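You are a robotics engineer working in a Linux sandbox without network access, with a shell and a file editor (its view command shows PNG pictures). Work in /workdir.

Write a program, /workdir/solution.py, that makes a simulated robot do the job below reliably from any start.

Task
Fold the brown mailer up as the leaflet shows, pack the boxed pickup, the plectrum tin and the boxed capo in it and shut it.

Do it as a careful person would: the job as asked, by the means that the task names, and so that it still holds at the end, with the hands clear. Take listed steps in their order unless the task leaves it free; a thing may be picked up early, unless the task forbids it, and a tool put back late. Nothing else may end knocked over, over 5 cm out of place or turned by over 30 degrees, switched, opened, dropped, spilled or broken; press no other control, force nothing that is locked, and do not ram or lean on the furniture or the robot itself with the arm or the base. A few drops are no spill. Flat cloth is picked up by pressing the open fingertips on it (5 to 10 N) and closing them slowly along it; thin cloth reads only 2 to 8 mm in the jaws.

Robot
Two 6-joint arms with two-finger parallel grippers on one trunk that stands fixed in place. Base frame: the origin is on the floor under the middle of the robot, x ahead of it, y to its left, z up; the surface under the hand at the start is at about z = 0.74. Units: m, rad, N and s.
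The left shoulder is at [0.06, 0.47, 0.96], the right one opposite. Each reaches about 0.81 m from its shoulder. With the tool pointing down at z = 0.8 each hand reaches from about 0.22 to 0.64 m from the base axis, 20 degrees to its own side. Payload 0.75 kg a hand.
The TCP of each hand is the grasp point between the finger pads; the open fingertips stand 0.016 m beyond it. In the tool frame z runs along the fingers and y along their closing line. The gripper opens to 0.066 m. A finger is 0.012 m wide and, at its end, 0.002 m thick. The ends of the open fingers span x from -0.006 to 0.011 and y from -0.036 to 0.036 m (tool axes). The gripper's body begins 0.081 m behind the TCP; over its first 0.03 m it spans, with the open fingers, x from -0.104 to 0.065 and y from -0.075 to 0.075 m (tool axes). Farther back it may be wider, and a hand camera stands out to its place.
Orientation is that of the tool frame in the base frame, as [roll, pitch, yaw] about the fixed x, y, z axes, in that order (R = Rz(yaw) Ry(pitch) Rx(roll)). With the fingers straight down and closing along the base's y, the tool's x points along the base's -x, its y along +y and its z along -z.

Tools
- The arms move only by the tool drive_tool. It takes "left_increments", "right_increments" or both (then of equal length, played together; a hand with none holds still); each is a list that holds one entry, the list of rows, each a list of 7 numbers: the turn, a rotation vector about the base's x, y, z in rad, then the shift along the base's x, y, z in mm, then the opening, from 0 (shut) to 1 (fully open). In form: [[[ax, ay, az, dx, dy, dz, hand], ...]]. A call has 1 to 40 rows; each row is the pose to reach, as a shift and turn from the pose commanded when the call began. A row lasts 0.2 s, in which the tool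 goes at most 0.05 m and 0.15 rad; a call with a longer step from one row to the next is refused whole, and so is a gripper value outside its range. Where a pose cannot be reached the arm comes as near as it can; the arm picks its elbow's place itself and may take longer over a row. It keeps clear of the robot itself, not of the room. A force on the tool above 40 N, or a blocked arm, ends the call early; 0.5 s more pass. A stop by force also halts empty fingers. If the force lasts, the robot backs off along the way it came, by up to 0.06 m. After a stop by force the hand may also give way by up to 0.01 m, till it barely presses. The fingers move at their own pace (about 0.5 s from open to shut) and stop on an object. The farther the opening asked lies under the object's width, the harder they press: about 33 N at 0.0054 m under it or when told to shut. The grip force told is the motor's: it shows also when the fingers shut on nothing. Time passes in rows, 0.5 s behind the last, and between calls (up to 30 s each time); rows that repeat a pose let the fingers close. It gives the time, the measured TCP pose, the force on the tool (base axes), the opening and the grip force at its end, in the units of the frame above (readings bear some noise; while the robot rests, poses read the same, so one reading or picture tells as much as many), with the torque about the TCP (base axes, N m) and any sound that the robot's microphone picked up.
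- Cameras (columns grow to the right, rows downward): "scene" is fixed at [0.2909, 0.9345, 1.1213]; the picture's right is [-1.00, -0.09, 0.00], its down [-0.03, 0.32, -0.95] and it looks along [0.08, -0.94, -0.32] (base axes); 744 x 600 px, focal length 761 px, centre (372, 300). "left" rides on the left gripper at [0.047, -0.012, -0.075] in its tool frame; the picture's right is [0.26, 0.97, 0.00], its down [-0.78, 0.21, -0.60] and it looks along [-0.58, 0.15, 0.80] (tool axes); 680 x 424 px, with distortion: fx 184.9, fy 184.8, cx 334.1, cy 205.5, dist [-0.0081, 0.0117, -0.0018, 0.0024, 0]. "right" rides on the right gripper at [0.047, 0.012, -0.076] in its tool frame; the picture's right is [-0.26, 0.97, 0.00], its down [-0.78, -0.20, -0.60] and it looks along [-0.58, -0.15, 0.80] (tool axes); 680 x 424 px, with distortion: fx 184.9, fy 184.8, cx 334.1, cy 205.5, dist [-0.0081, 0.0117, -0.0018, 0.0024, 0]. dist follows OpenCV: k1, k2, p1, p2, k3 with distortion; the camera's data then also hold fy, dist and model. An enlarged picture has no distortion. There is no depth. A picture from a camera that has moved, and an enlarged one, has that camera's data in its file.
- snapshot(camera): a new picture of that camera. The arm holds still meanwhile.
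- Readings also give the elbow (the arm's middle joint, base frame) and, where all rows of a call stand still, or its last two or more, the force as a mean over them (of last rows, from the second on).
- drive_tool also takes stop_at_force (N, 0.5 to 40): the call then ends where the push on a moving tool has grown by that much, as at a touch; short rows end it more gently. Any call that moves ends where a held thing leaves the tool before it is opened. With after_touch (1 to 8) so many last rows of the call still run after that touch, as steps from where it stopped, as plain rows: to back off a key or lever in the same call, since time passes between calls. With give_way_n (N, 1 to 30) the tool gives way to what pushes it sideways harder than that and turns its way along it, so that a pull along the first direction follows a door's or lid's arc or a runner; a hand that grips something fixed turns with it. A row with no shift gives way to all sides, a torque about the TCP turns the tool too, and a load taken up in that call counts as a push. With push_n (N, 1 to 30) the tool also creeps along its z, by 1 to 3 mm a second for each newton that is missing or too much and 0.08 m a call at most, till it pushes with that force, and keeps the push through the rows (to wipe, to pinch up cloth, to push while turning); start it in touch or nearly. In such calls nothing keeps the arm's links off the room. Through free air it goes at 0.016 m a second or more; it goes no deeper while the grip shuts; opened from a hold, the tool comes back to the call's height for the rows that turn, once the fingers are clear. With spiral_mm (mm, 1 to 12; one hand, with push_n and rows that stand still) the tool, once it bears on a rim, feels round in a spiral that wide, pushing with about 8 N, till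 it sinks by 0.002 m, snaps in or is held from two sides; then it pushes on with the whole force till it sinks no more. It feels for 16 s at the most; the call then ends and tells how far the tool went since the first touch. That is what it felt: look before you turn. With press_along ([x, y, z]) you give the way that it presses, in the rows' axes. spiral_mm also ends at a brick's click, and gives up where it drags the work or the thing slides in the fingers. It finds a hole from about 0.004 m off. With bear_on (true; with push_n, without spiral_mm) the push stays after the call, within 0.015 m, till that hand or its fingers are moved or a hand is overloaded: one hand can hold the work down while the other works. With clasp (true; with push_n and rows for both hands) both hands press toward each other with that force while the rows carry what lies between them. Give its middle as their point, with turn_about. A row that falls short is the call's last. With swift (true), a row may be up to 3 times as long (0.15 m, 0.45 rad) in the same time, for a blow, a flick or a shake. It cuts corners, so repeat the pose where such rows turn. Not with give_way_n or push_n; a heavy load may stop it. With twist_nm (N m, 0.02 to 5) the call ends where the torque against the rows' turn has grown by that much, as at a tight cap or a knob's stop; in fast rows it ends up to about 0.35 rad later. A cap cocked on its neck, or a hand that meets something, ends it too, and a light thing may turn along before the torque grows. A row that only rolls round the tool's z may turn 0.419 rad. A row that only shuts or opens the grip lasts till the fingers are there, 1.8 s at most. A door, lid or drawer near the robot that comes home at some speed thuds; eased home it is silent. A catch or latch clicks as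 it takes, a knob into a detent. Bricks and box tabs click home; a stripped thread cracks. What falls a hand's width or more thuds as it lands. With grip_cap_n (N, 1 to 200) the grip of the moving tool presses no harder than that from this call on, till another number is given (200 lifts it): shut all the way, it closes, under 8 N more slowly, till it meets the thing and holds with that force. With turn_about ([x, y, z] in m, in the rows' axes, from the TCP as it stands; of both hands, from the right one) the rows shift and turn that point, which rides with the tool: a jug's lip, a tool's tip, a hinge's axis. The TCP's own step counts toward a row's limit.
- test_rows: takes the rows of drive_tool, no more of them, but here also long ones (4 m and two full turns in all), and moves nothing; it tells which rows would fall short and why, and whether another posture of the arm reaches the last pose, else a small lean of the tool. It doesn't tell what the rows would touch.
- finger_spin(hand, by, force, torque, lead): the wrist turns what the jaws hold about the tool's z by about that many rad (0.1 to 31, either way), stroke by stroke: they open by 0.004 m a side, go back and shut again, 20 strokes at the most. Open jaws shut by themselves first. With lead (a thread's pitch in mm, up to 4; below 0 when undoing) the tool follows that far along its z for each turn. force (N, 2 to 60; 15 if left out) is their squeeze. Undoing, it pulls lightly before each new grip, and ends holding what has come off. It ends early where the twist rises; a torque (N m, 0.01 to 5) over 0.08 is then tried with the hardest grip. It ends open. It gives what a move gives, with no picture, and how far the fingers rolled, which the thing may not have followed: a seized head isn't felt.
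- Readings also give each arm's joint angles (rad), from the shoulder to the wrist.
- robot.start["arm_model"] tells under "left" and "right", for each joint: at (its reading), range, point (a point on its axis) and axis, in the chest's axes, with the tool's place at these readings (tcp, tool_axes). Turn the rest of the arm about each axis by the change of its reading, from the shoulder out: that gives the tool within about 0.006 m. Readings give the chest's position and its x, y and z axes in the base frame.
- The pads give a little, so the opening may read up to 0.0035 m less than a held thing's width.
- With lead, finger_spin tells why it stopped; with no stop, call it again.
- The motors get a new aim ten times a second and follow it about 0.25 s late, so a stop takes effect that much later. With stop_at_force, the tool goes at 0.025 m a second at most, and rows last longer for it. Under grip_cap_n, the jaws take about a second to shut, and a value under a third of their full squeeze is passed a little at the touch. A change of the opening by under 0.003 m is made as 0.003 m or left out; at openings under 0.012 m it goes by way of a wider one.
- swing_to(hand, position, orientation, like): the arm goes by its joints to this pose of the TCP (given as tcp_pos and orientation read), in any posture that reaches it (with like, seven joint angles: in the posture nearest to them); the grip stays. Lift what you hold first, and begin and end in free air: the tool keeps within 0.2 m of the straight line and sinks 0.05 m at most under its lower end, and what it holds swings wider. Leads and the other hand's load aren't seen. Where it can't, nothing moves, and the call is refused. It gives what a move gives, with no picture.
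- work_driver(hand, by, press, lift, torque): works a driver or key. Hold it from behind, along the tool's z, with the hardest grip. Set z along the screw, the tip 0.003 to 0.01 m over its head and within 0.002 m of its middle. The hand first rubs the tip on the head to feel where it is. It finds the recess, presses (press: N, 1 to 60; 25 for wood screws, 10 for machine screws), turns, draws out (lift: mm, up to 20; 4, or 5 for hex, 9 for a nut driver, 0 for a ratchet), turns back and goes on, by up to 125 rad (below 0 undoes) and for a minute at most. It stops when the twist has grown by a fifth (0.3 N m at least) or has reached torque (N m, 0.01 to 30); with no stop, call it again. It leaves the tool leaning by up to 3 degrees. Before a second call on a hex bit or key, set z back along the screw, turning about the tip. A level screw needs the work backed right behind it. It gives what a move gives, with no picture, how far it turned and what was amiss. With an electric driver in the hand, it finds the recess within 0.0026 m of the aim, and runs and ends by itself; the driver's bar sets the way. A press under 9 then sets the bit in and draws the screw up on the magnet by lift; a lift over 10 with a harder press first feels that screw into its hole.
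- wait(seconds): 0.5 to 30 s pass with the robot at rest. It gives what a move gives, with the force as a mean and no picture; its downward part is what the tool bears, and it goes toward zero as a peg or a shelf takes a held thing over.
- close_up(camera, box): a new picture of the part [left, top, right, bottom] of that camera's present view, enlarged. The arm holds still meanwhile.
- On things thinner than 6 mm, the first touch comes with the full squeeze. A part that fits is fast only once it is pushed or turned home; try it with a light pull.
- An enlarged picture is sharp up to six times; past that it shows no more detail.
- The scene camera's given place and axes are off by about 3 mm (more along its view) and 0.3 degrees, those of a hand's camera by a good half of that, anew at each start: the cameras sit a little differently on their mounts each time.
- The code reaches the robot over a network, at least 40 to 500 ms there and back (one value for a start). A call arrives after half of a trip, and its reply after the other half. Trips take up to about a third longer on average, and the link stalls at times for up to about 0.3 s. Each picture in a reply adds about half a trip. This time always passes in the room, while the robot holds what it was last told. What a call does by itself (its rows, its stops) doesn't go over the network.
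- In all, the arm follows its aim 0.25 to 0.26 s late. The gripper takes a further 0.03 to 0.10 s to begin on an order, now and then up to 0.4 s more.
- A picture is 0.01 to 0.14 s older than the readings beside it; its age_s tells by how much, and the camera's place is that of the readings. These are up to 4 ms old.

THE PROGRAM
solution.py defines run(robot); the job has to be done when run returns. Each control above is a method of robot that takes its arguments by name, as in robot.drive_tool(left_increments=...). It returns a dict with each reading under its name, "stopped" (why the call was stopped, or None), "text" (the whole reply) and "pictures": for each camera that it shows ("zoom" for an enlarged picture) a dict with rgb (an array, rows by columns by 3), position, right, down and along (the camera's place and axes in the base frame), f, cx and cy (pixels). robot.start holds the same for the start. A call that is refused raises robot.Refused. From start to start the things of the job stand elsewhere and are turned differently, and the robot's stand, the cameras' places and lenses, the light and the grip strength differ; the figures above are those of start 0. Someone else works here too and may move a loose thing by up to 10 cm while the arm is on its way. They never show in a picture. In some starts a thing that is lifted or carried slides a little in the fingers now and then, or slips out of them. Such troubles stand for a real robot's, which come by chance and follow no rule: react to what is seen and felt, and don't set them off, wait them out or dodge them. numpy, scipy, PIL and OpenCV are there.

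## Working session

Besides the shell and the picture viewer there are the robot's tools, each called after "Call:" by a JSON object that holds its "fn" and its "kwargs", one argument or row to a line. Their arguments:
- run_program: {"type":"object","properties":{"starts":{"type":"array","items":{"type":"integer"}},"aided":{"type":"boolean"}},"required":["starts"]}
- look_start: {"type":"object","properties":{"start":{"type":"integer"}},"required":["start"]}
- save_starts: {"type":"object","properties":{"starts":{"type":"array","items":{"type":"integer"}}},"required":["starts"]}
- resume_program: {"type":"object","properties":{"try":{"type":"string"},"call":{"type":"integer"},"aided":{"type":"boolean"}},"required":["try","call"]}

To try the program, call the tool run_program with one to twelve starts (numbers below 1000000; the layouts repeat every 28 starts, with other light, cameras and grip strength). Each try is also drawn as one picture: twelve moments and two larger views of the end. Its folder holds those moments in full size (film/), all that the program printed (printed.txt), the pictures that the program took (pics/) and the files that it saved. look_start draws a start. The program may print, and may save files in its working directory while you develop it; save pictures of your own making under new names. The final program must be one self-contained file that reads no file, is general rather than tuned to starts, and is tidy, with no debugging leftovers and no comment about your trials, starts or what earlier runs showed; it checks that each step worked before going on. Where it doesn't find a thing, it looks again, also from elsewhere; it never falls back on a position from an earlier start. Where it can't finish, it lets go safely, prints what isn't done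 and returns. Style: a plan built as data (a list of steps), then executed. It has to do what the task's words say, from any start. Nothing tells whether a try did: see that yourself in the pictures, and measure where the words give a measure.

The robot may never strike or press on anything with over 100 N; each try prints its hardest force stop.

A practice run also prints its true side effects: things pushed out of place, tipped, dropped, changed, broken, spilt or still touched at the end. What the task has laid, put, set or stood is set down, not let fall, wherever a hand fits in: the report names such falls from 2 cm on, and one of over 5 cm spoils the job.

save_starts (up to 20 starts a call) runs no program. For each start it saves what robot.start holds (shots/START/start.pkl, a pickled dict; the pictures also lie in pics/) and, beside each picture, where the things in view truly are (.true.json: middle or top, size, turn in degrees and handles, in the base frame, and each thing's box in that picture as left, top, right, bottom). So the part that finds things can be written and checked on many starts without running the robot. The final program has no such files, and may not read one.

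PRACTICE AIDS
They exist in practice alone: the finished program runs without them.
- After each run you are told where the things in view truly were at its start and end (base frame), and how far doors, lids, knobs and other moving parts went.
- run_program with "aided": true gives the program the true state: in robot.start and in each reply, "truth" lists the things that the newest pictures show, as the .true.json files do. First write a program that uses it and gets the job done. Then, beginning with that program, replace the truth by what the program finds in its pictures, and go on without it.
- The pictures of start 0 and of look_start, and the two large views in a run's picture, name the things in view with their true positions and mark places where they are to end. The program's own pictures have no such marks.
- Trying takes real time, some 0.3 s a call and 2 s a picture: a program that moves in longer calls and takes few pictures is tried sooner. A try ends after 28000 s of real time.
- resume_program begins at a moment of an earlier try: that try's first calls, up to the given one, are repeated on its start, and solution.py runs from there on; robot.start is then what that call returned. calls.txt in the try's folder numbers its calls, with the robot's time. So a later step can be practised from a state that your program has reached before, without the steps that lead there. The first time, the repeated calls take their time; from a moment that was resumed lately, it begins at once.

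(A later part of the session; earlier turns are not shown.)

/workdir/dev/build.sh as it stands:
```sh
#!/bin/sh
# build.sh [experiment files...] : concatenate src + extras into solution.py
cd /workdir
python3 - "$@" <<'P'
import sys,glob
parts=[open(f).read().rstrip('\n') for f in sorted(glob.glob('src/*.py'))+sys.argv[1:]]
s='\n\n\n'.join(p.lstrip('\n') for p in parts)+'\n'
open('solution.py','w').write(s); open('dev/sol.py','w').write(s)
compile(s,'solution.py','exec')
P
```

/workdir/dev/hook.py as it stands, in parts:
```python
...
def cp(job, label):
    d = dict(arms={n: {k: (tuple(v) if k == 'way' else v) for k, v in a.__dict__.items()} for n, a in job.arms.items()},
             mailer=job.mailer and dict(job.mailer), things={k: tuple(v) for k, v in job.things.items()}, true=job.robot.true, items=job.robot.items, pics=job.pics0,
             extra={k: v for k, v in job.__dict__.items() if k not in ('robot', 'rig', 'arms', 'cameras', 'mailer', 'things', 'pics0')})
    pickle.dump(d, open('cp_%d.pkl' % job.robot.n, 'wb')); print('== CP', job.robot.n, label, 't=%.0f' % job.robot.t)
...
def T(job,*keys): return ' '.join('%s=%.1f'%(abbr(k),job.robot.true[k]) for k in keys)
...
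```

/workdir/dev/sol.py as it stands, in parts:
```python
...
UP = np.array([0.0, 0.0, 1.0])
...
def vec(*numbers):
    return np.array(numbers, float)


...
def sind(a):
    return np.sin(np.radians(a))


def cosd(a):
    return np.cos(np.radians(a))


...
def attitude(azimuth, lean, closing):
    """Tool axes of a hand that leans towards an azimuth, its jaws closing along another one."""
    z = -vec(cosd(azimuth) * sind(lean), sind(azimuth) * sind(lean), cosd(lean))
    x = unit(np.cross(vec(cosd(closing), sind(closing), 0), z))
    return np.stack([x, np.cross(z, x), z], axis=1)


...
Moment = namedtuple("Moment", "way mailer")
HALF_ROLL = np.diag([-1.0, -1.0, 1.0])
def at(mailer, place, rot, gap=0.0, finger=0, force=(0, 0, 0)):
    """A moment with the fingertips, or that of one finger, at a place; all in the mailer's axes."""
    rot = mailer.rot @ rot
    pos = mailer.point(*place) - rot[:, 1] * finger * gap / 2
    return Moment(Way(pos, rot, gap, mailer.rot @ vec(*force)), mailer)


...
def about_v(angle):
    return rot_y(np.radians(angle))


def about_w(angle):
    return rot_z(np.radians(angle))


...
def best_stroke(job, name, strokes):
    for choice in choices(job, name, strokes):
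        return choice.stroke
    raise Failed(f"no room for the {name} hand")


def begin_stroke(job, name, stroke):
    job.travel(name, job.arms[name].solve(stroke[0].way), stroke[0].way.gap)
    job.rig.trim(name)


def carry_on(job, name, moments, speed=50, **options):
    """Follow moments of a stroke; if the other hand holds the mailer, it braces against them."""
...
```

Call:
{"fn": "resume_program", "kwargs": {
  "try": "025_start2",
  "call": 65,
  "aided": true
}}

```text
start 2: the program ran to its end; ended at 191 s after 16 calls; force stops 0; side effects: wj box is still touched; wj box right side is still touched; picture: runs/027_start2/film.png
truly, at the start (base frame, m): brown mailer middle [0.307, 0.152, 0.741], turned -79.0 degrees; boxed pickup middle [0.437, -0.263, 0.758], turned -101.0 degrees; brown mailer inside top [0.311, 0.153, 0.743], turned -79.0 degrees; plectrum tin middle [0.358, -0.243, 0.756], turned -110.0 degrees; boxed capo middle [0.282, -0.224, 0.756], turned -99.0 degrees; brown mailer back wall middle [0.402, 0.17, 0.741], turned to -0.0 degrees (shut 90.0, open 0.0); brown mailer right outer wall middle [0.331, 0.021, 0.741], turned to 0.0 degrees (shut 90.0, open 0.0); brown mailer right back ear middle [0.423, 0.049, 0.741], turned to 0.0 degrees (shut 90.0, open 0.0); brown mailer right wall top middle [0.338, -0.018, 0.741], turned to 0.0 degrees (shut 90.0, open 0.0); brown mailer front wall middle [0.212, 0.135, 0.741], turned to 0.0 degrees (shut 90.0, open 0.0); brown mailer right front ear middle [0.235, 0.014, 0.741], turned to -0.0 degrees (shut 90.0, open 0.0); brown mailer right inner wall middle [0.345, -0.055, 0.741], turned to 0.0 degrees (shut 90.0, open 0.0); brown mailer lid middle [0.496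, 0.188, 0.741], turned to -0.0 degrees (shut 90.0, open 0.0); brown mailer right lid wing middle [0.517, 0.076, 0.741], turned to 0.0 degrees (shut 90.0, open 0.0); brown mailer left outer wall middle [0.282, 0.284, 0.741], turned to 0.0 degrees (shut 90.0, open 0.0); brown mailer left back ear middle [0.378, 0.29, 0.741], turned to 0.0 degrees (shut 90.0, open 0.0)
truly, at the end (base frame, m): brown mailer middle [0.288, 0.147, 0.742], turned -75.0 degrees; boxed pickup middle [0.437, -0.263, 0.758], turned -101.0 degrees; brown mailer inside top [0.291, 0.148, 0.743], turned -75.0 degrees; plectrum tin middle [0.358, -0.243, 0.756], turned -110.0 degrees; boxed capo middle [0.282, -0.224, 0.756], turned -99.0 degrees; brown mailer right outer wall middle [0.322, 0.018, 0.742], turned to 0.0 degrees (shut 90.0, open 0.0); brown mailer left lid wing middle [0.422, 0.301, 0.816], turned to 1.4 degrees (shut 90.0, open 0.0); brown mailer right wall top middle [0.332, -0.02, 0.742], turned to -0.0 degrees (shut 90.0, open 0.0); brown mailer right front ear middle [0.227, 0.004, 0.742], turned to 1.0 degrees (shut 90.0, open 0.0); brown mailer right back ear middle [0.406, 0.052, 0.761], turned to 1.1 degrees (shut 90.0, open 0.0); brown mailer right inner wall middle [0.342, -0.057, 0.742], turned to -0.0 degrees (shut 90.0, open 0.0); brown mailer left back ear middle [0.343, 0.289, 0.761], turned to -0.0 degrees (shut 90.0, open 0.0); brown mailer front wall middle [0.194, 0.122, 0.742], turned to 0.0 degrees (shut 90.0, open 0.0); brown mailer back wall middle [0.376, 0.171, 0.762], turned to 34.1 degrees (shut 90.0, open 0.0); brown mailer lid middle [0.452, 0.191, 0.815], turned to 0.5 degrees (shut 90.0, open 0.0); brown mailer right lid wing middle [0.481, 0.082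, 0.815], turned to -1.5 degrees (shut 90.0, open 0.0)
truly, parts that move: brown mailer back wall turns from 90 (shut) to 0 (open) degrees: -0 at the start, -0 to 79.9 on the way, 34.1 at the end; brown mailer right outer wall turns from 90 (shut) to 0 (open) degrees: 0 at the start, 0 to 1.1 on the way, 0 at the end; brown mailer right back ear turns from 90 (shut) to 0 (open) degrees: 0 at the start, 0 to 1.1 on the way, 1.1 at the end; brown mailer right wall top turns from 90 (shut) to 0 (open) degrees: 0 at the start, 0 to 0 on the way, -0 at the end; brown mailer front wall turns from 90 (shut) to 0 (open) degrees: 0 at the start, 0 to 0 on the way, 0 at the end; brown mailer right front ear turns from 90 (shut) to 0 (open) degrees: -0 at the start, -0 to 1 on the way, 1 at the end; brown mailer right inner wall turns from 90 (shut) to 0 (open) degrees: 0 at the start, 0 to 0 on the way, -0 at the end; brown mailer lid turns from 90 (shut) to 0 (open) degrees: -0 at the start, -0.9 to 5.6 on the way, 0.5 at the end
100 left 14 at [180. 101.  43.] lean 53 az 83 close -132 cam [ 0.9 -0.3  0.3]
    err [0.2 0.1 0.4] gap 60  69 1 T: x=289 y=147 yaw=14 back=20
    err [3.7 0.8 0.7] gap 60  71 3 T: x=289 y=147 yaw=14 z=2 back=36 lid=2 LW=6
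    err [4.7 1.9 1. ] gap 60  73 5 T: x=289 y=147 yaw=15 z=2 back=57 lid=5 LW=6
    err [5.5 0.6 1.9] gap 60  75 7 T: x=288 y=147 yaw=15 z=2 back=80 lid=6 LW=6
    err [3.1 0.6 0.5] gap 60  77 9 T: x=288 y=147 yaw=15 back=79 lid=5 LW=5
    err [2.  1.9 1. ] gap 60  79 11 T: x=288 y=147 yaw=15 back=52 lid=2 LW=3
    err [0.7 0.6 1.2] gap 60  81 13 T: x=288 y=147 yaw=15 back=34 RW=-2
== CP 81 raised t=190
```

```bash
cd /workdir
cat > dev/x.py <<'E'
RESUME = ('027_start2',81)
def experiment(job):
    m=job.mailer; F=about_w(90)
    def mo(a,du=0,dw=0,push=0,press=0,tilt=None,gap=50,r=67):
        t=18-0.6*a if tilt is None else tilt
        rot=F@about_v(t)@attitude(90,0,0); lift=min(a/18,1)*1.8*(push>0)
        return at(m,F@vec(176.3+r*cosd(a)+du,0,r*sind(a)+dw),rot,gap,1,F@vec(-push*cosd(a)-lift*sind(a),0,-press-push*sind(a)+lift*cosd(a)))
    def show(tag):
        job.robot.snapshot(camera='left'); print('  ',job.robot.n,tag,T(job,'left outer','left top','left inner'),'fresh' if {'left top','left inner'}<=job.robot.fresh else 'STALE')
    st=best_stroke(job,'left',[[mo(0,8,25),mo(0,8),mo(0,8,0,0,3),mo(0,0,0,2,3),mo(0,0,0,7,3),mo(15,push=7),mo(30,push=7),mo(45,push=7),mo(30,push=5),mo(18),mo(18,8),mo(18,8,30)]])
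    begin_stroke(job,'left',st); carry_on(job,'left',st[1:8],30); show('top'); carry_on(job,'left',st[8:],30); show('rel'); cp(job,'flap')
    R=np.eye(3) if st[0].way.rot[:,1]@m.rot[:,1]>0 else HALF_ROLL
    def hook(a,spare=0,depth=14):
        t=np.interp(a,(20,90,170),(25,15,-20)); rot=F@about_v(t)@attitude(90,0,0)
        edge=vec(174+68*cosd(a)+spare,0,68*sind(a)+2); tip=edge+(about_v(t)@-UP)*min(depth,edge[2]-3)
        if a>95: tip=vec(174+55*cosd(a-3)+spare*sind(a),0,55*sind(a-3)+2-spare*cosd(a))
        x=at(m,F@tip,rot,20,1); return Moment(x.way._replace(rot=x.way.rot@R),m)
    now=15
    for peak,hold in ((60,0),(90,0),(90,0),(90,30),(120,0),(150,0),(150,30),(172,0)):
        now=job.robot.true['left top']+job.robot.true['left inner']
        carry_on(job,'left',[hook(now,8,-20),hook(now,8)],60)
        carry_on(job,'left',[hook(a) for a in np.linspace(now,peak,7)],60); show('peak %d'%peak)
        if hold: job.robot.wait(seconds=hold); show(' held')
        back=0.35*peak
        carry_on(job,'left',[hook(a) for a in np.linspace(peak,back,7)]+[hook(back,8),hook(back,8,-20)],60); show('   rest')
        if hold: job.robot.wait(seconds=hold); show('   later')
E
sh dev/build.sh dev/hook.py dev/x.py
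```

```text
(no output)
```

Call:
{"fn": "resume_program", "kwargs": {
  "try": "027_start2",
  "call": 81,
  "aided": true
}}

```text
start 2: the program ran to its end; ended at 191 s after 0 calls; force stops 0; side effects: wj box is still touched; wj box right side is still touched; picture: runs/028_start2/film.png
truly, at the start (base frame, m): brown mailer middle [0.307, 0.152, 0.741], turned -79.0 degrees; boxed pickup middle [0.437, -0.263, 0.758], turned -101.0 degrees; brown mailer inside top [0.311, 0.153, 0.743], turned -79.0 degrees; plectrum tin middle [0.358, -0.243, 0.756], turned -110.0 degrees; boxed capo middle [0.282, -0.224, 0.756], turned -99.0 degrees; brown mailer back wall middle [0.402, 0.17, 0.741], turned to -0.0 degrees (shut 90.0, open 0.0); brown mailer right outer wall middle [0.331, 0.021, 0.741], turned to 0.0 degrees (shut 90.0, open 0.0); brown mailer right back ear middle [0.423, 0.049, 0.741], turned to 0.0 degrees (shut 90.0, open 0.0); brown mailer right wall top middle [0.338, -0.018, 0.741], turned to 0.0 degrees (shut 90.0, open 0.0); brown mailer front wall middle [0.212, 0.135, 0.741], turned to 0.0 degrees (shut 90.0, open 0.0); brown mailer right front ear middle [0.235, 0.014, 0.741], turned to -0.0 degrees (shut 90.0, open 0.0); brown mailer right inner wall middle [0.345, -0.055, 0.741], turned to 0.0 degrees (shut 90.0, open 0.0); brown mailer lid middle [0.496, 0.188, 0.741], turned to -0.0 degrees (shut 90.0, open 0.0); brown mailer right lid wing middle [0.517, 0.076, 0.741], turned to 0.0 degrees (shut 90.0, open 0.0); brown mailer left outer wall middle [0.282, 0.284, 0.741], turned to 0.0 degrees (shut 90.0, open 0.0); brown mailer left back ear middle [0.378, 0.29, 0.741], turned to 0.0 degrees (shut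 90.0, open 0.0)
truly, at the end (base frame, m): brown mailer middle [0.288, 0.147, 0.742], turned -75.0 degrees; boxed pickup middle [0.437, -0.263, 0.758], turned -101.0 degrees; brown mailer inside top [0.291, 0.148, 0.743], turned -75.0 degrees; plectrum tin middle [0.358, -0.243, 0.756], turned -110.0 degrees; boxed capo middle [0.282, -0.224, 0.756], turned -99.0 degrees; brown mailer right outer wall middle [0.322, 0.018, 0.742], turned to 0.0 degrees (shut 90.0, open 0.0); brown mailer left lid wing middle [0.422, 0.301, 0.816], turned to 1.4 degrees (shut 90.0, open 0.0); brown mailer right wall top middle [0.332, -0.02, 0.742], turned to -0.0 degrees (shut 90.0, open 0.0); brown mailer right front ear middle [0.227, 0.004, 0.742], turned to 1.0 degrees (shut 90.0, open 0.0); brown mailer right back ear middle [0.406, 0.052, 0.761], turned to 1.1 degrees (shut 90.0, open 0.0); brown mailer right inner wall middle [0.342, -0.057, 0.742], turned to -0.0 degrees (shut 90.0, open 0.0); brown mailer left back ear middle [0.343, 0.289, 0.761], turned to -0.0 degrees (shut 90.0, open 0.0); brown mailer front wall middle [0.194, 0.122, 0.742], turned to 0.0 degrees (shut 90.0, open 0.0); brown mailer back wall middle [0.376, 0.171, 0.762], turned to 34.1 degrees (shut 90.0, open 0.0); brown mailer lid middle [0.452, 0.191, 0.815], turned to 0.5 degrees (shut 90.0, open 0.0); brown mailer right lid wing middle [0.481, 0.082, 0.815], turned to -1.5 degrees (shut 90.0, open 0.0)
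truly, parts that move: brown mailer back wall turns from 90 (shut) to 0 (open) degrees: -0 at the start, -0 to 79.9 on the way, 34.1 at the end; brown mailer right outer wall turns from 90 (shut) to 0 (open) degrees: 0 at the start, 0 to 1.1 on the way, 0 at the end; brown mailer right back ear turns from 90 (shut) to 0 (open) degrees: 0 at the start, 0 to 1.1 on the way, 1.1 at the end; brown mailer right wall top turns from 90 (shut) to 0 (open) degrees: 0 at the start, 0 to 0 on the way, -0 at the end; brown mailer front wall turns from 90 (shut) to 0 (open) degrees: 0 at the start, 0 to 0 on the way, 0 at the end; brown mailer right front ear turns from 90 (shut) to 0 (open) degrees: -0 at the start, -0 to 1 on the way, 1 at the end; brown mailer right inner wall turns from 90 (shut) to 0 (open) degrees: 0 at the start, 0 to 0 on the way, -0 at the end; brown mailer lid turns from 90 (shut) to 0 (open) degrees: -0 at the start, -0.9 to 5.6 on the way, 0.5 at the end
Traceback (most recent call last):
  File "solution.py", line 1078, in run
    try: experiment(job)
         ~~~~~~~~~~^^^^^
  File "solution.py", line 1144, in experiment
    st=best_stroke(job,'left',[[mo(0,8,25),mo(0,8),mo(0,8,0,0,3),mo(0,0,0,2,3),mo(0,0,0,7,3),mo(15,push=7),mo(30,push=7),mo(45,push=7),mo(30,push=5),mo(18),mo(18,8),mo(18,8,30)]])
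  File "solution.py", line 872, in best_stroke
    raise Failed(f"no room for the {name} hand")
<run_path>.Failed: no room for the left hand
```

```bash
cd /workdir && ls -la . src dev && wc -l src/*.py dev/*.py
```

```text
.:
total 92
drwxr-xr-x  8 agent agent  4096 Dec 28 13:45 .
drwxr-xr-x 22 root  root   4096 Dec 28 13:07 ..
drwxr-xr-x  2 agent agent  4096 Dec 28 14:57 dev
drwxr-xr-x  2 agent agent  4096 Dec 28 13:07 pics
drwxr-xr-x 31 agent agent  4096 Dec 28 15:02 runs
drwxr-xr-x 30 agent agent  4096 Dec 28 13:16 shots
-rw-r--r--  1 agent agent 56167 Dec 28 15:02 solution.py
drwxr-xr-x  2 agent agent  4096 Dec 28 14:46 src
drwxr-xr-x  3 agent agent  4096 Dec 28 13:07 start0

dev:
total 17056
drwxr-xr-x 2 agent agent    4096 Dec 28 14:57 .
drwxr-xr-x 8 agent agent    4096 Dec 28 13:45 ..
-rwxr-xr-x 1 agent agent     376 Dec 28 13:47 build.sh
-rw-r--r-- 1 agent agent    3184 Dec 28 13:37 cal.py
-rw-r--r-- 1 agent agent    1622 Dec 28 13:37 cal2.py
-rw-r--r-- 1 agent agent    1031 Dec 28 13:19 e1.py
-rw-r--r-- 1 agent agent     786 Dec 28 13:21 e2.py
-rw-r--r-- 1 agent agent    2033 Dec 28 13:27 e3.py
-rw-r--r-- 1 agent agent    1133 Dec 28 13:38 e4.py
-rw-r--r-- 1 agent agent    1029 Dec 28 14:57 fing.py
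-rw-r--r-- 1 agent agent    1362 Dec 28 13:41 fr.py
-rw-r--r-- 1 agent agent     672 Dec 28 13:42 fr2.py
-rw-r--r-- 1 agent agent    1089 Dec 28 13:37 ft.py
-rw-r--r-- 1 agent agent    7667 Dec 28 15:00 hook.py
-rw-r--r-- 1 agent agent    1736 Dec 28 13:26 kin.py
-rw-r--r-- 1 agent agent    1629 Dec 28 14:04 lay.py
-rw-r--r-- 1 agent agent   29647 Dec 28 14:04 layouts.pkl
-rw-r--r-- 1 agent agent 3319894 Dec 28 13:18 leaf.png
-rw-r--r-- 1 agent agent    4059 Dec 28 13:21 lib0.py
-rw-r--r-- 1 agent agent 1621824 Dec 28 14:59 m.png
-rw-r--r-- 1 agent agent    1432 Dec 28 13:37 model.py
-rw-r--r-- 1 agent agent     642 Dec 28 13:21 mont.py
-rw-r--r-- 1 agent agent     686 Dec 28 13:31 mos.py
-rw-r--r-- 1 agent agent 2111016 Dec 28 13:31 mosaic.png
-rwxr-xr-x 1 agent agent     173 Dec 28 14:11 p.sh
-rw-r--r-- 1 agent agent 2589395 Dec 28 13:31 r.png
-rw-r--r-- 1 agent agent    2478 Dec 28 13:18 rect.py
-rw-r--r-- 1 agent agent     947 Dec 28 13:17 sheet.py
-rw-r--r-- 1 agent agent 3144234 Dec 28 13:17 sheet0.png
-rw-r--r-- 1 agent agent 3321615 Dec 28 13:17 sheet12.png
-rw-r--r-- 1 agent agent 1128706 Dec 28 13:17 sheet24.png
-rw-r--r-- 1 agent agent   56167 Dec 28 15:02 sol.py
-rw-r--r-- 1 agent agent    1399 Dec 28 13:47 t1.py
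-rw-r--r-- 1 agent agent    2323 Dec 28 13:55 t2.py
-rw-r--r-- 1 agent agent    1030 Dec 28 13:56 t3.py
-rw-r--r-- 1 agent agent     650 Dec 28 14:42 t4.py
-rw-r--r-- 1 agent agent     360 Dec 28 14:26 t5.py
-rw-r--r-- 1 agent agent     873 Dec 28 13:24 top.py
-rw-r--r-- 1 agent agent    1971 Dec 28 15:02 x.py

src:
total 64
drwxr-xr-x 2 agent agent  4096 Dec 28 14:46 .
drwxr-xr-x 8 agent agent  4096 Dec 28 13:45 ..
-rw-r--r-- 1 agent agent 11492 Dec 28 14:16 a_core.py
-rw-r--r-- 1 agent agent  3478 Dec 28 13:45 b_model.py
-rw-r--r-- 1 agent agent 12890 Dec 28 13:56 c_vision.py
-rw-r--r-- 1 agent agent  4686 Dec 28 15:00 d_room.py
-rw-r--r-- 1 agent agent  4049 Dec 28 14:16 f_job.py
-rw-r--r-- 1 agent agent  6825 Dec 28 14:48 g_stroke.py
-rw-r--r-- 1 agent agent  3095 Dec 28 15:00 h_fold.py
   267 src/a_core.py
    84 src/b_model.py
   249 src/c_vision.py
    94 src/d_room.py
    96 src/f_job.py
   162 src/g_stroke.py
    56 src/h_fold.py
    48 dev/cal.py
    24 dev/cal2.py
    20 dev/e1.py
    16 dev/e2.py
    29 dev/e3.py
    24 dev/e4.py
    14 dev/fing.py
    21 dev/fr.py
    10 dev/fr2.py
    20 dev/ft.py
   112 dev/hook.py
    29 dev/kin.py
    25 dev/lay.py
    71 dev/lib0.py
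    21 dev/model.py
    11 dev/mont.py
    10 dev/mos.py
    44 dev/rect.py
    18 dev/sheet.py
  1160 dev/sol.py
    21 dev/t1.py
    32 dev/t2.py
    15 dev/t3.py
    11 dev/t4.py
     7 dev/t5.py
    18 dev/top.py
    26 dev/x.py
  2865 total
```

```bash
cd /workdir && cat src/a_core.py src/b_model.py
```

```text
"""Fold the brown mailer, pack the pickup, the tin and the capo, and shut it.

Lengths are in millimetres, forces in newtons, and angles in degrees except those of joints.
The mailer's own axes are u (towards the lid), v (to the left) and w (up from the table).
"""
import copy
import itertools
from collections import namedtuple

import cv2
import numpy as np
from scipy.spatial.distance import cdist
from scipy.spatial.transform import Rotation

TABLE = 740.0
SIDES = {"left": 1, "right": -1}
OTHER = {"left": "right", "right": "left"}
UP = np.array([0.0, 0.0, 1.0])


class Failed(Exception):
    """A step could not be carried out."""


# ------------------------------------------------------------------ geometry

def vec(*numbers):
    return np.array(numbers, float)


def unit(v):
    return np.asarray(v, float) / np.linalg.norm(v)


def sind(a):
    return np.sin(np.radians(a))


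def cosd(a):
    return np.cos(np.radians(a))


def rot_x(a):
    c, s = np.cos(a), np.sin(a)
    return np.array([[1, 0, 0], [0, c, -s], [0, s, c]])


def rot_y(a):
    c, s = np.cos(a), np.sin(a)
    return np.array([[c, 0, s], [0, 1, 0], [-s, 0, c]])


def rot_z(a):
    c, s = np.cos(a), np.sin(a)
    return np.array([[c, -s, 0], [s, c, 0], [0, 0, 1]])


def rot_exp(v):
    return cv2.Rodrigues(np.asarray(v, float))[0]


def rot_log(matrix):
    return Rotation.from_matrix(matrix).as_rotvec()


def attitude(azimuth, lean, closing):
    """Tool axes of a hand that leans towards an azimuth, its jaws closing along another one."""
    z = -vec(cosd(azimuth) * sind(lean), sind(azimuth) * sind(lean), cosd(lean))
    x = unit(np.cross(vec(cosd(closing), sind(closing), 0), z))
    return np.stack([x, np.cross(z, x), z], axis=1)


# ------------------------------------------------------------------ the arms

JAWS = 66.0
TIP = vec(3.5, 0, 16)
STIFFNESS = vec(50, 265, 227, 78, 37, 10.4) * 1e3
SAG = vec(0, 3.0, 1.6, 14, 8, 0) * 1e-6
FRICTION = vec(2.2, 4.0, 4.5, 2.0, 2.5, 2.0) * 1e-3
FRICTION_PER_LOAD = vec(0, 1.2, 0.4, 0, 0, 0) * 1e-6
HAND_IN_LINK = np.array([[0, 0, 1.0], [0, 1, 0], [-1, 0, 0]])
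REAL_JOINTS = [0, 1, 3, 4, 5, 6]

# A place for the point between the fingertips, with the opening and the force to press with.
Way = namedtuple("Way", "pos rot gap force", defaults=(0.0, np.zeros(3)))


class Arm:
    """Kinematics of one arm, its calibration, and what it has last been told."""

    def __init__(self, name, start):
        model = start["arm_model"][name]
        points = np.array(model["point"]) * 1000
        self.name = name
        self.sign = vec(-1, 1, 1, -1, 1, -1) if name == "left" else np.ones(6)
        self.shoulder = np.array(start["chest position"]) * 1000 + points[1]
        upper = points[3] - points[1]
        self.upper = np.linalg.norm(upper)
        self.fore = np.linalg.norm(points[5] - points[3])
        self.hand = np.linalg.norm(np.array(model["tcp"]) * 1000 - points[5])
        outward = np.cross(model["axis"][1], UP)
        self.crook = np.arctan2(upper @ outward, upper[2]) - model["at"][1]
        self.limits = np.array(model["range"])[REAL_JOINTS].T + [[0.06], [-0.06]]
        self.limits[0, 4] = 0.17
        self.offset = np.zeros(6)
        self.camera_shift = np.zeros(3)
        self.bias = np.zeros(6)
        self.sliding = np.zeros(6)
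        self.read(start)
        self.goal = self.joints
        self.sent = self.chain(self.joints)[:2]
        self.way = Way(*self.tip(self.joints), JAWS)

    def read(self, reply):
        self.joints = np.array(reply[self.name + "_joint angles"])[REAL_JOINTS] * self.sign
        self.gap = reply[self.name + "_finger_gap"] * 1000

    def chain(self, q):
        """TCP, tool axes, joint axes and joint points at the joint angles q."""
        waist = rot_z(q[0])
        elbow = self.shoulder + waist @ rot_y(q[1] + self.crook)[:, 2] * self.upper
        fore = waist @ rot_y(q[1] + q[2] - np.pi / 2)
        wrist = elbow + fore[:, 0] * self.fore
        rolled = fore @ rot_x(q[3])
        bent = rolled @ rot_y(q[4])
        rot = bent @ rot_x(q[5]) @ HAND_IN_LINK
        axes = np.array([UP, waist[:, 1], waist[:, 1], fore[:, 0], rolled[:, 1], bent[:, 0]])
        points = np.array([self.shoulder, self.shoulder, elbow, wrist, wrist, wrist])
        return wrist + rot[:, 2] * self.hand, rot, axes, points

    def tip(self, q=None):
        """True pose of the point between the fingertips at motor angles q (the present ones)."""
        pos, rot = self.chain((self.joints if q is None else q) + self.offset)[:2]
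        return pos + rot @ TIP, rot

    def solve(self, way):
        """Motor angles that put the fingertips at a way point, or None."""
        reach = way.pos - way.rot @ (TIP + UP * self.hand) - self.shoulder
        radius = np.hypot(reach[0], reach[1])
        cosine = (reach @ reach - self.upper ** 2 - self.fore ** 2) / (2 * self.upper * self.fore)
        if abs(cosine) > 0.992:
            return None
        bend = np.arccos(cosine)
        waist = np.arctan2(reach[1], reach[0])
        lift = (np.arctan2(radius, reach[2]) - self.crook
                - np.arctan2(self.fore * np.sin(bend), self.upper + self.fore * cosine))
        elbow = bend + self.crook
        m = (rot_z(waist) @ rot_y(lift + elbow - np.pi / 2)).T @ way.rot @ HAND_IN_LINK.T
        roll, pitch = np.arctan2(m[1, 0], -m[2, 0]), np.arccos(np.clip(m[0, 0], -1, 1))
        spin = np.arctan2(m[0, 1], m[0, 2])
        q = vec(waist, lift, elbow, roll, pitch, spin) - self.offset
        return q if np.all(q > self.limits[0]) and np.all(q < self.limits[1]) else None

    def aim(self, q, force):
        """Angles to command so that the soft joints come to rest at q, pressing with force."""
        pos, rot, axes, points = self.chain(q)
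        masses = ((7.85, (points[1] + points[2]) / 2, 2), (7.35, (points[2] + points[3]) / 2, 3),
                  (8.8, points[3] + rot @ vec(-8, 0, 85), 6))
        weight = np.zeros(6)
        for newtons, centre, carriers in masses:
            weight[:carriers] -= (newtons * np.cross(axes, centre - points)[:, 2])[:carriers]
        pressing = np.cross(axes, pos + rot @ TIP - points) @ force
        friction = FRICTION + FRICTION_PER_LOAD * np.abs(weight)
        return q + self.bias - SAG * weight + friction * self.sliding + pressing / STIFFNESS

    def cartesian(self, ways, speed, turn, start=None):
        """Stations (angles, way) a fifth of a second apart on straight lines through ways."""
        stations, (q, last) = [], start or (self.goal, self.way)
        for way in ways:
            spin = rot_log(way.rot @ last.rot.T)
            count = int(np.ceil(max(np.linalg.norm(way.pos - last.pos) / (speed / 5),
                                    np.degrees(np.linalg.norm(spin)) / (turn / 5),
                                    np.linalg.norm(way.force - last.force) / 2.5,
                                    abs(way.gap - last.gap) / (speed / 3), 1)))
            for t in np.arange(1, count + 1) / count:
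                between = Way(last.pos + t * (way.pos - last.pos), rot_exp(t * spin) @ last.rot,
                              last.gap + t * (way.gap - last.gap),
                              last.force + t * (way.force - last.force))
                before, q = q, self.solve(between)
                if q is None or np.abs(q - before).max() > 1.5:
                    raise Failed(f"the {self.name} hand cannot reach {between.pos.round()}")
                stations.append((q, between))
            last = way
        return stations

    def jointwise(self, postures, gap):
        """Stations on straight lines in joint space through postures."""
        stations, last = [], self.goal
        for q in postures:
            poses = [self.tip(last + t * (q - last)) for t in np.linspace(0, 1, 7)]
            count = int(np.ceil(max(max(np.linalg.norm(b[0] - a[0]) / 38,
                                        np.linalg.norm(rot_log(b[1] @ a[1].T)) / 0.13)
                                    for a, b in zip(poses, poses[1:])) * 6 + 1e-6))
            count = max(count, int(np.abs(q - last).max() / 0.2) + 1)
            for t in np.arange(1, count + 1) / count:
                between = last + t * (q - last)
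                stations.append((between, Way(*self.tip(between), gap)))
            last = q
        return stations

    def commands(self, stations):
        """TCP poses and openings to send for stations, each within a row's reach of the last."""
        poses, (pos, rot) = [], self.sent
        for q, way in stations:
            self.sliding = np.clip(self.sliding + (q - self.goal) / 0.003, -1, 1)
            self.goal, self.way = q, way
            new_pos, new_rot = self.chain(self.aim(q, way.force))[:2]
            spin = rot_log(new_rot @ rot.T)
            count = int(max(np.linalg.norm(new_pos - pos) / 49, np.linalg.norm(spin) / 0.147)) + 1
            poses += [(pos + t * (new_pos - pos), rot_exp(t * spin) @ rot, way.gap)
                      for t in np.arange(1, count + 1) / count]
            pos, rot = new_pos, new_rot
        return poses


class Rig:
    """Both arms behind the robot's controls."""

    def __init__(self, robot):
        self.robot = robot
        self.arms = {name: Arm(name, robot.start) for name in SIDES}
        self.reply = robot.start

    def take(self, reply):
        self.reply = reply
        for arm in self.arms.values():
            arm.read(reply)

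    def swing(self, name, q):
        """Go to a posture by an absolute command, which tells what the arm is aiming at."""
        arm = self.arms[name]
        arm.sliding, arm.bias = np.sign(q - arm.joints), np.zeros(6)
        arm.sent = arm.chain(arm.aim(q, np.zeros(3)))[:2]
        self.take(self.robot.swing_to(
            hand=name, position=(arm.sent[0] / 1000).tolist(),
            orientation=Rotation.from_matrix(arm.sent[1]).as_euler("xyz").tolist(),
            like=np.insert(q * arm.sign, 2, 0).tolist()))
        arm.goal, arm.way = q, Way(*arm.tip(q), arm.way.gap)

    def play(self, stations, rest=1, **options):
        """Send the stations of one or both arms, then stand still for some rows."""
        poses = {name: self.arms[name].commands(part) for name, part in stations.items()}
        total = max(map(len, poses.values())) + rest
        for first in range(0, total, 40):
            rows = {}
            for name, part in poses.items():
                arm = self.arms[name]
                chunk = [part[min(i, len(part) - 1)] for i in range(first, min(first + 40, total))]
                rows[name + "_increments"] = [[
                    [*rot_log(rot @ arm.sent[1].T).tolist(), *(pos - arm.sent[0]).tolist(),
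                     float(np.clip(gap / JAWS, 0, 1))] for pos, rot, gap in chunk]]
                arm.sent = chunk[-1][:2]
            self.take(self.robot.drive_tool(**rows, **options))
            if self.reply["stopped"]:
                raise Failed(self.reply["stopped"])

    def follow(self, name, ways, speed=60, turn=35, **options):
        self.play({name: self.arms[name].cartesian(ways, speed, turn)}, **options)

    def trim(self, name):
        """With the hand in free air: take out what is left of the joints' tracking error."""
        arm = self.arms[name]
        if np.linalg.norm(arm.tip()[0] - arm.way.pos) > 1.2:
            goal, way = arm.goal, arm.way
            arm.bias = arm.bias + goal - arm.joints
            arm.goal = arm.joints
            self.play({name: [(goal, way)]})


# ------------------------------------------------------------------ the mailer

CARD = 2.6
Panel = namedtuple("Panel", "parent pivot axis outline")


def make_panels():
    """The die-cut blank: each panel's outline and crease, as it lies flat."""
    def mirrored(points):
        return [(u, -v) for u, v in reversed(points)]

    def whole(half):
        return half + mirrored(half)

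    panels = {
        "base": (None, (0, 0), (0, 0), whole([(61.5, 98.2), (-61.5, 98.2)])),
        "front": ("base", (-61.5, 0), (0, 1),
                  whole([(-61.5, 94.8), (-132.2, 94.8), (-132.2, 10.5), (-123, 5)])),
        "back": ("base", (61.5, 0), (0, -1), whole([(132.4, 94.8), (61.5, 94.8)])),
        "lid": ("back", (132.4, 0), (0, -1), whole([(252, 86.8), (132.4, 86.8)])),
        "tuck": ("lid", (252, 0), (0, -1),
                 whole([(315.9, 60), (313, 71), (305, 79), (294, 81.8), (252, 81.8)])),
    }
    ear = [(65, 94.8), (130, 94.8), (128.2, 126), (114.9, 151.2), (67, 151.2), (65, 147)]
    wing = [(135, 86.8), (245, 86.8), (223.2, 147.7), (185.4, 147.7), (170, 138.5), (157, 127.5),
            (143, 111), (137, 98)]
    for side, s in SIDES.items():
        for name, parent, crease, outline in (
                ("front ear", "front", 94.8, [(-u, v) for u, v in reversed(ear)]),
                ("back ear", "back", 94.8, ear),
                ("wing", "lid", 86.8, wing),
                ("outer", "base", 98.2, [(-63, 98.2), (63, 98.2), (63, 169.4), (-63, 169.4)]),
                ("top", side + " outer", 169.4,
                 [(-59, 169.4), (59, 169.4), (59, 176.3), (-59, 176.3)]),
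                ("inner", side + " top", 176.3,
                 [(-59, 176.3), (59, 176.3), (55.7, 243.3), (-55.7, 243.3)])):
            panels[f"{side} {name}"] = (parent, (0, s * crease), (s, 0),
                                        outline if s > 0 else mirrored(outline))
    return {name: Panel(parent, vec(*pivot, 0), vec(*axis, 0), np.array(outline, float))
            for name, (parent, pivot, axis, outline) in panels.items()}


PANELS = make_panels()
NAMES = list(PANELS)
CREASES = NAMES[1:]


class Mailer(dict):
    """The mailer's place on the table (x, y, yaw) and the angle of each crease."""

    def but(self, changes):
        return Mailer({**self, **changes})

    @property
    def rot(self):
        return rot_z(np.radians(self["yaw"]))

    def point(self, *uvw):
        return vec(self["x"], self["y"], TABLE) + self.rot @ vec(*uvw)

    def local(self, pos):
        return (pos - self.point(0, 0, 0)) @ self.rot

    def frames(self):
        """For each panel, the rotation and shift that carry its flat outline to where it is."""
        frames = {"base": (self.rot, self.point(0, 0, CARD / 2))}
        for name in CREASES:
            panel = PANELS[name]
            rot, pos = frames[panel.parent]
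            turned = rot @ rot_exp(panel.axis * np.radians(self[name]))
            frames[name] = (turned, pos + (rot - turned) @ panel.pivot)
        return (np.array([frames[name][0] for name in NAMES]),
                np.array([frames[name][1] for name in NAMES]))

    def on(self, name, u, v, height=0.0):
        """Where the point (u, v) of the flat blank is now, taken as part of a panel."""
        rots, shifts = self.frames()
        return rots[NAMES.index(name)] @ vec(u, v, height) + shifts[NAMES.index(name)]


def flat_mailer(x, y, yaw):
    return Mailer(dict.fromkeys(CREASES, 0.0), x=x, y=y, yaw=yaw)
```

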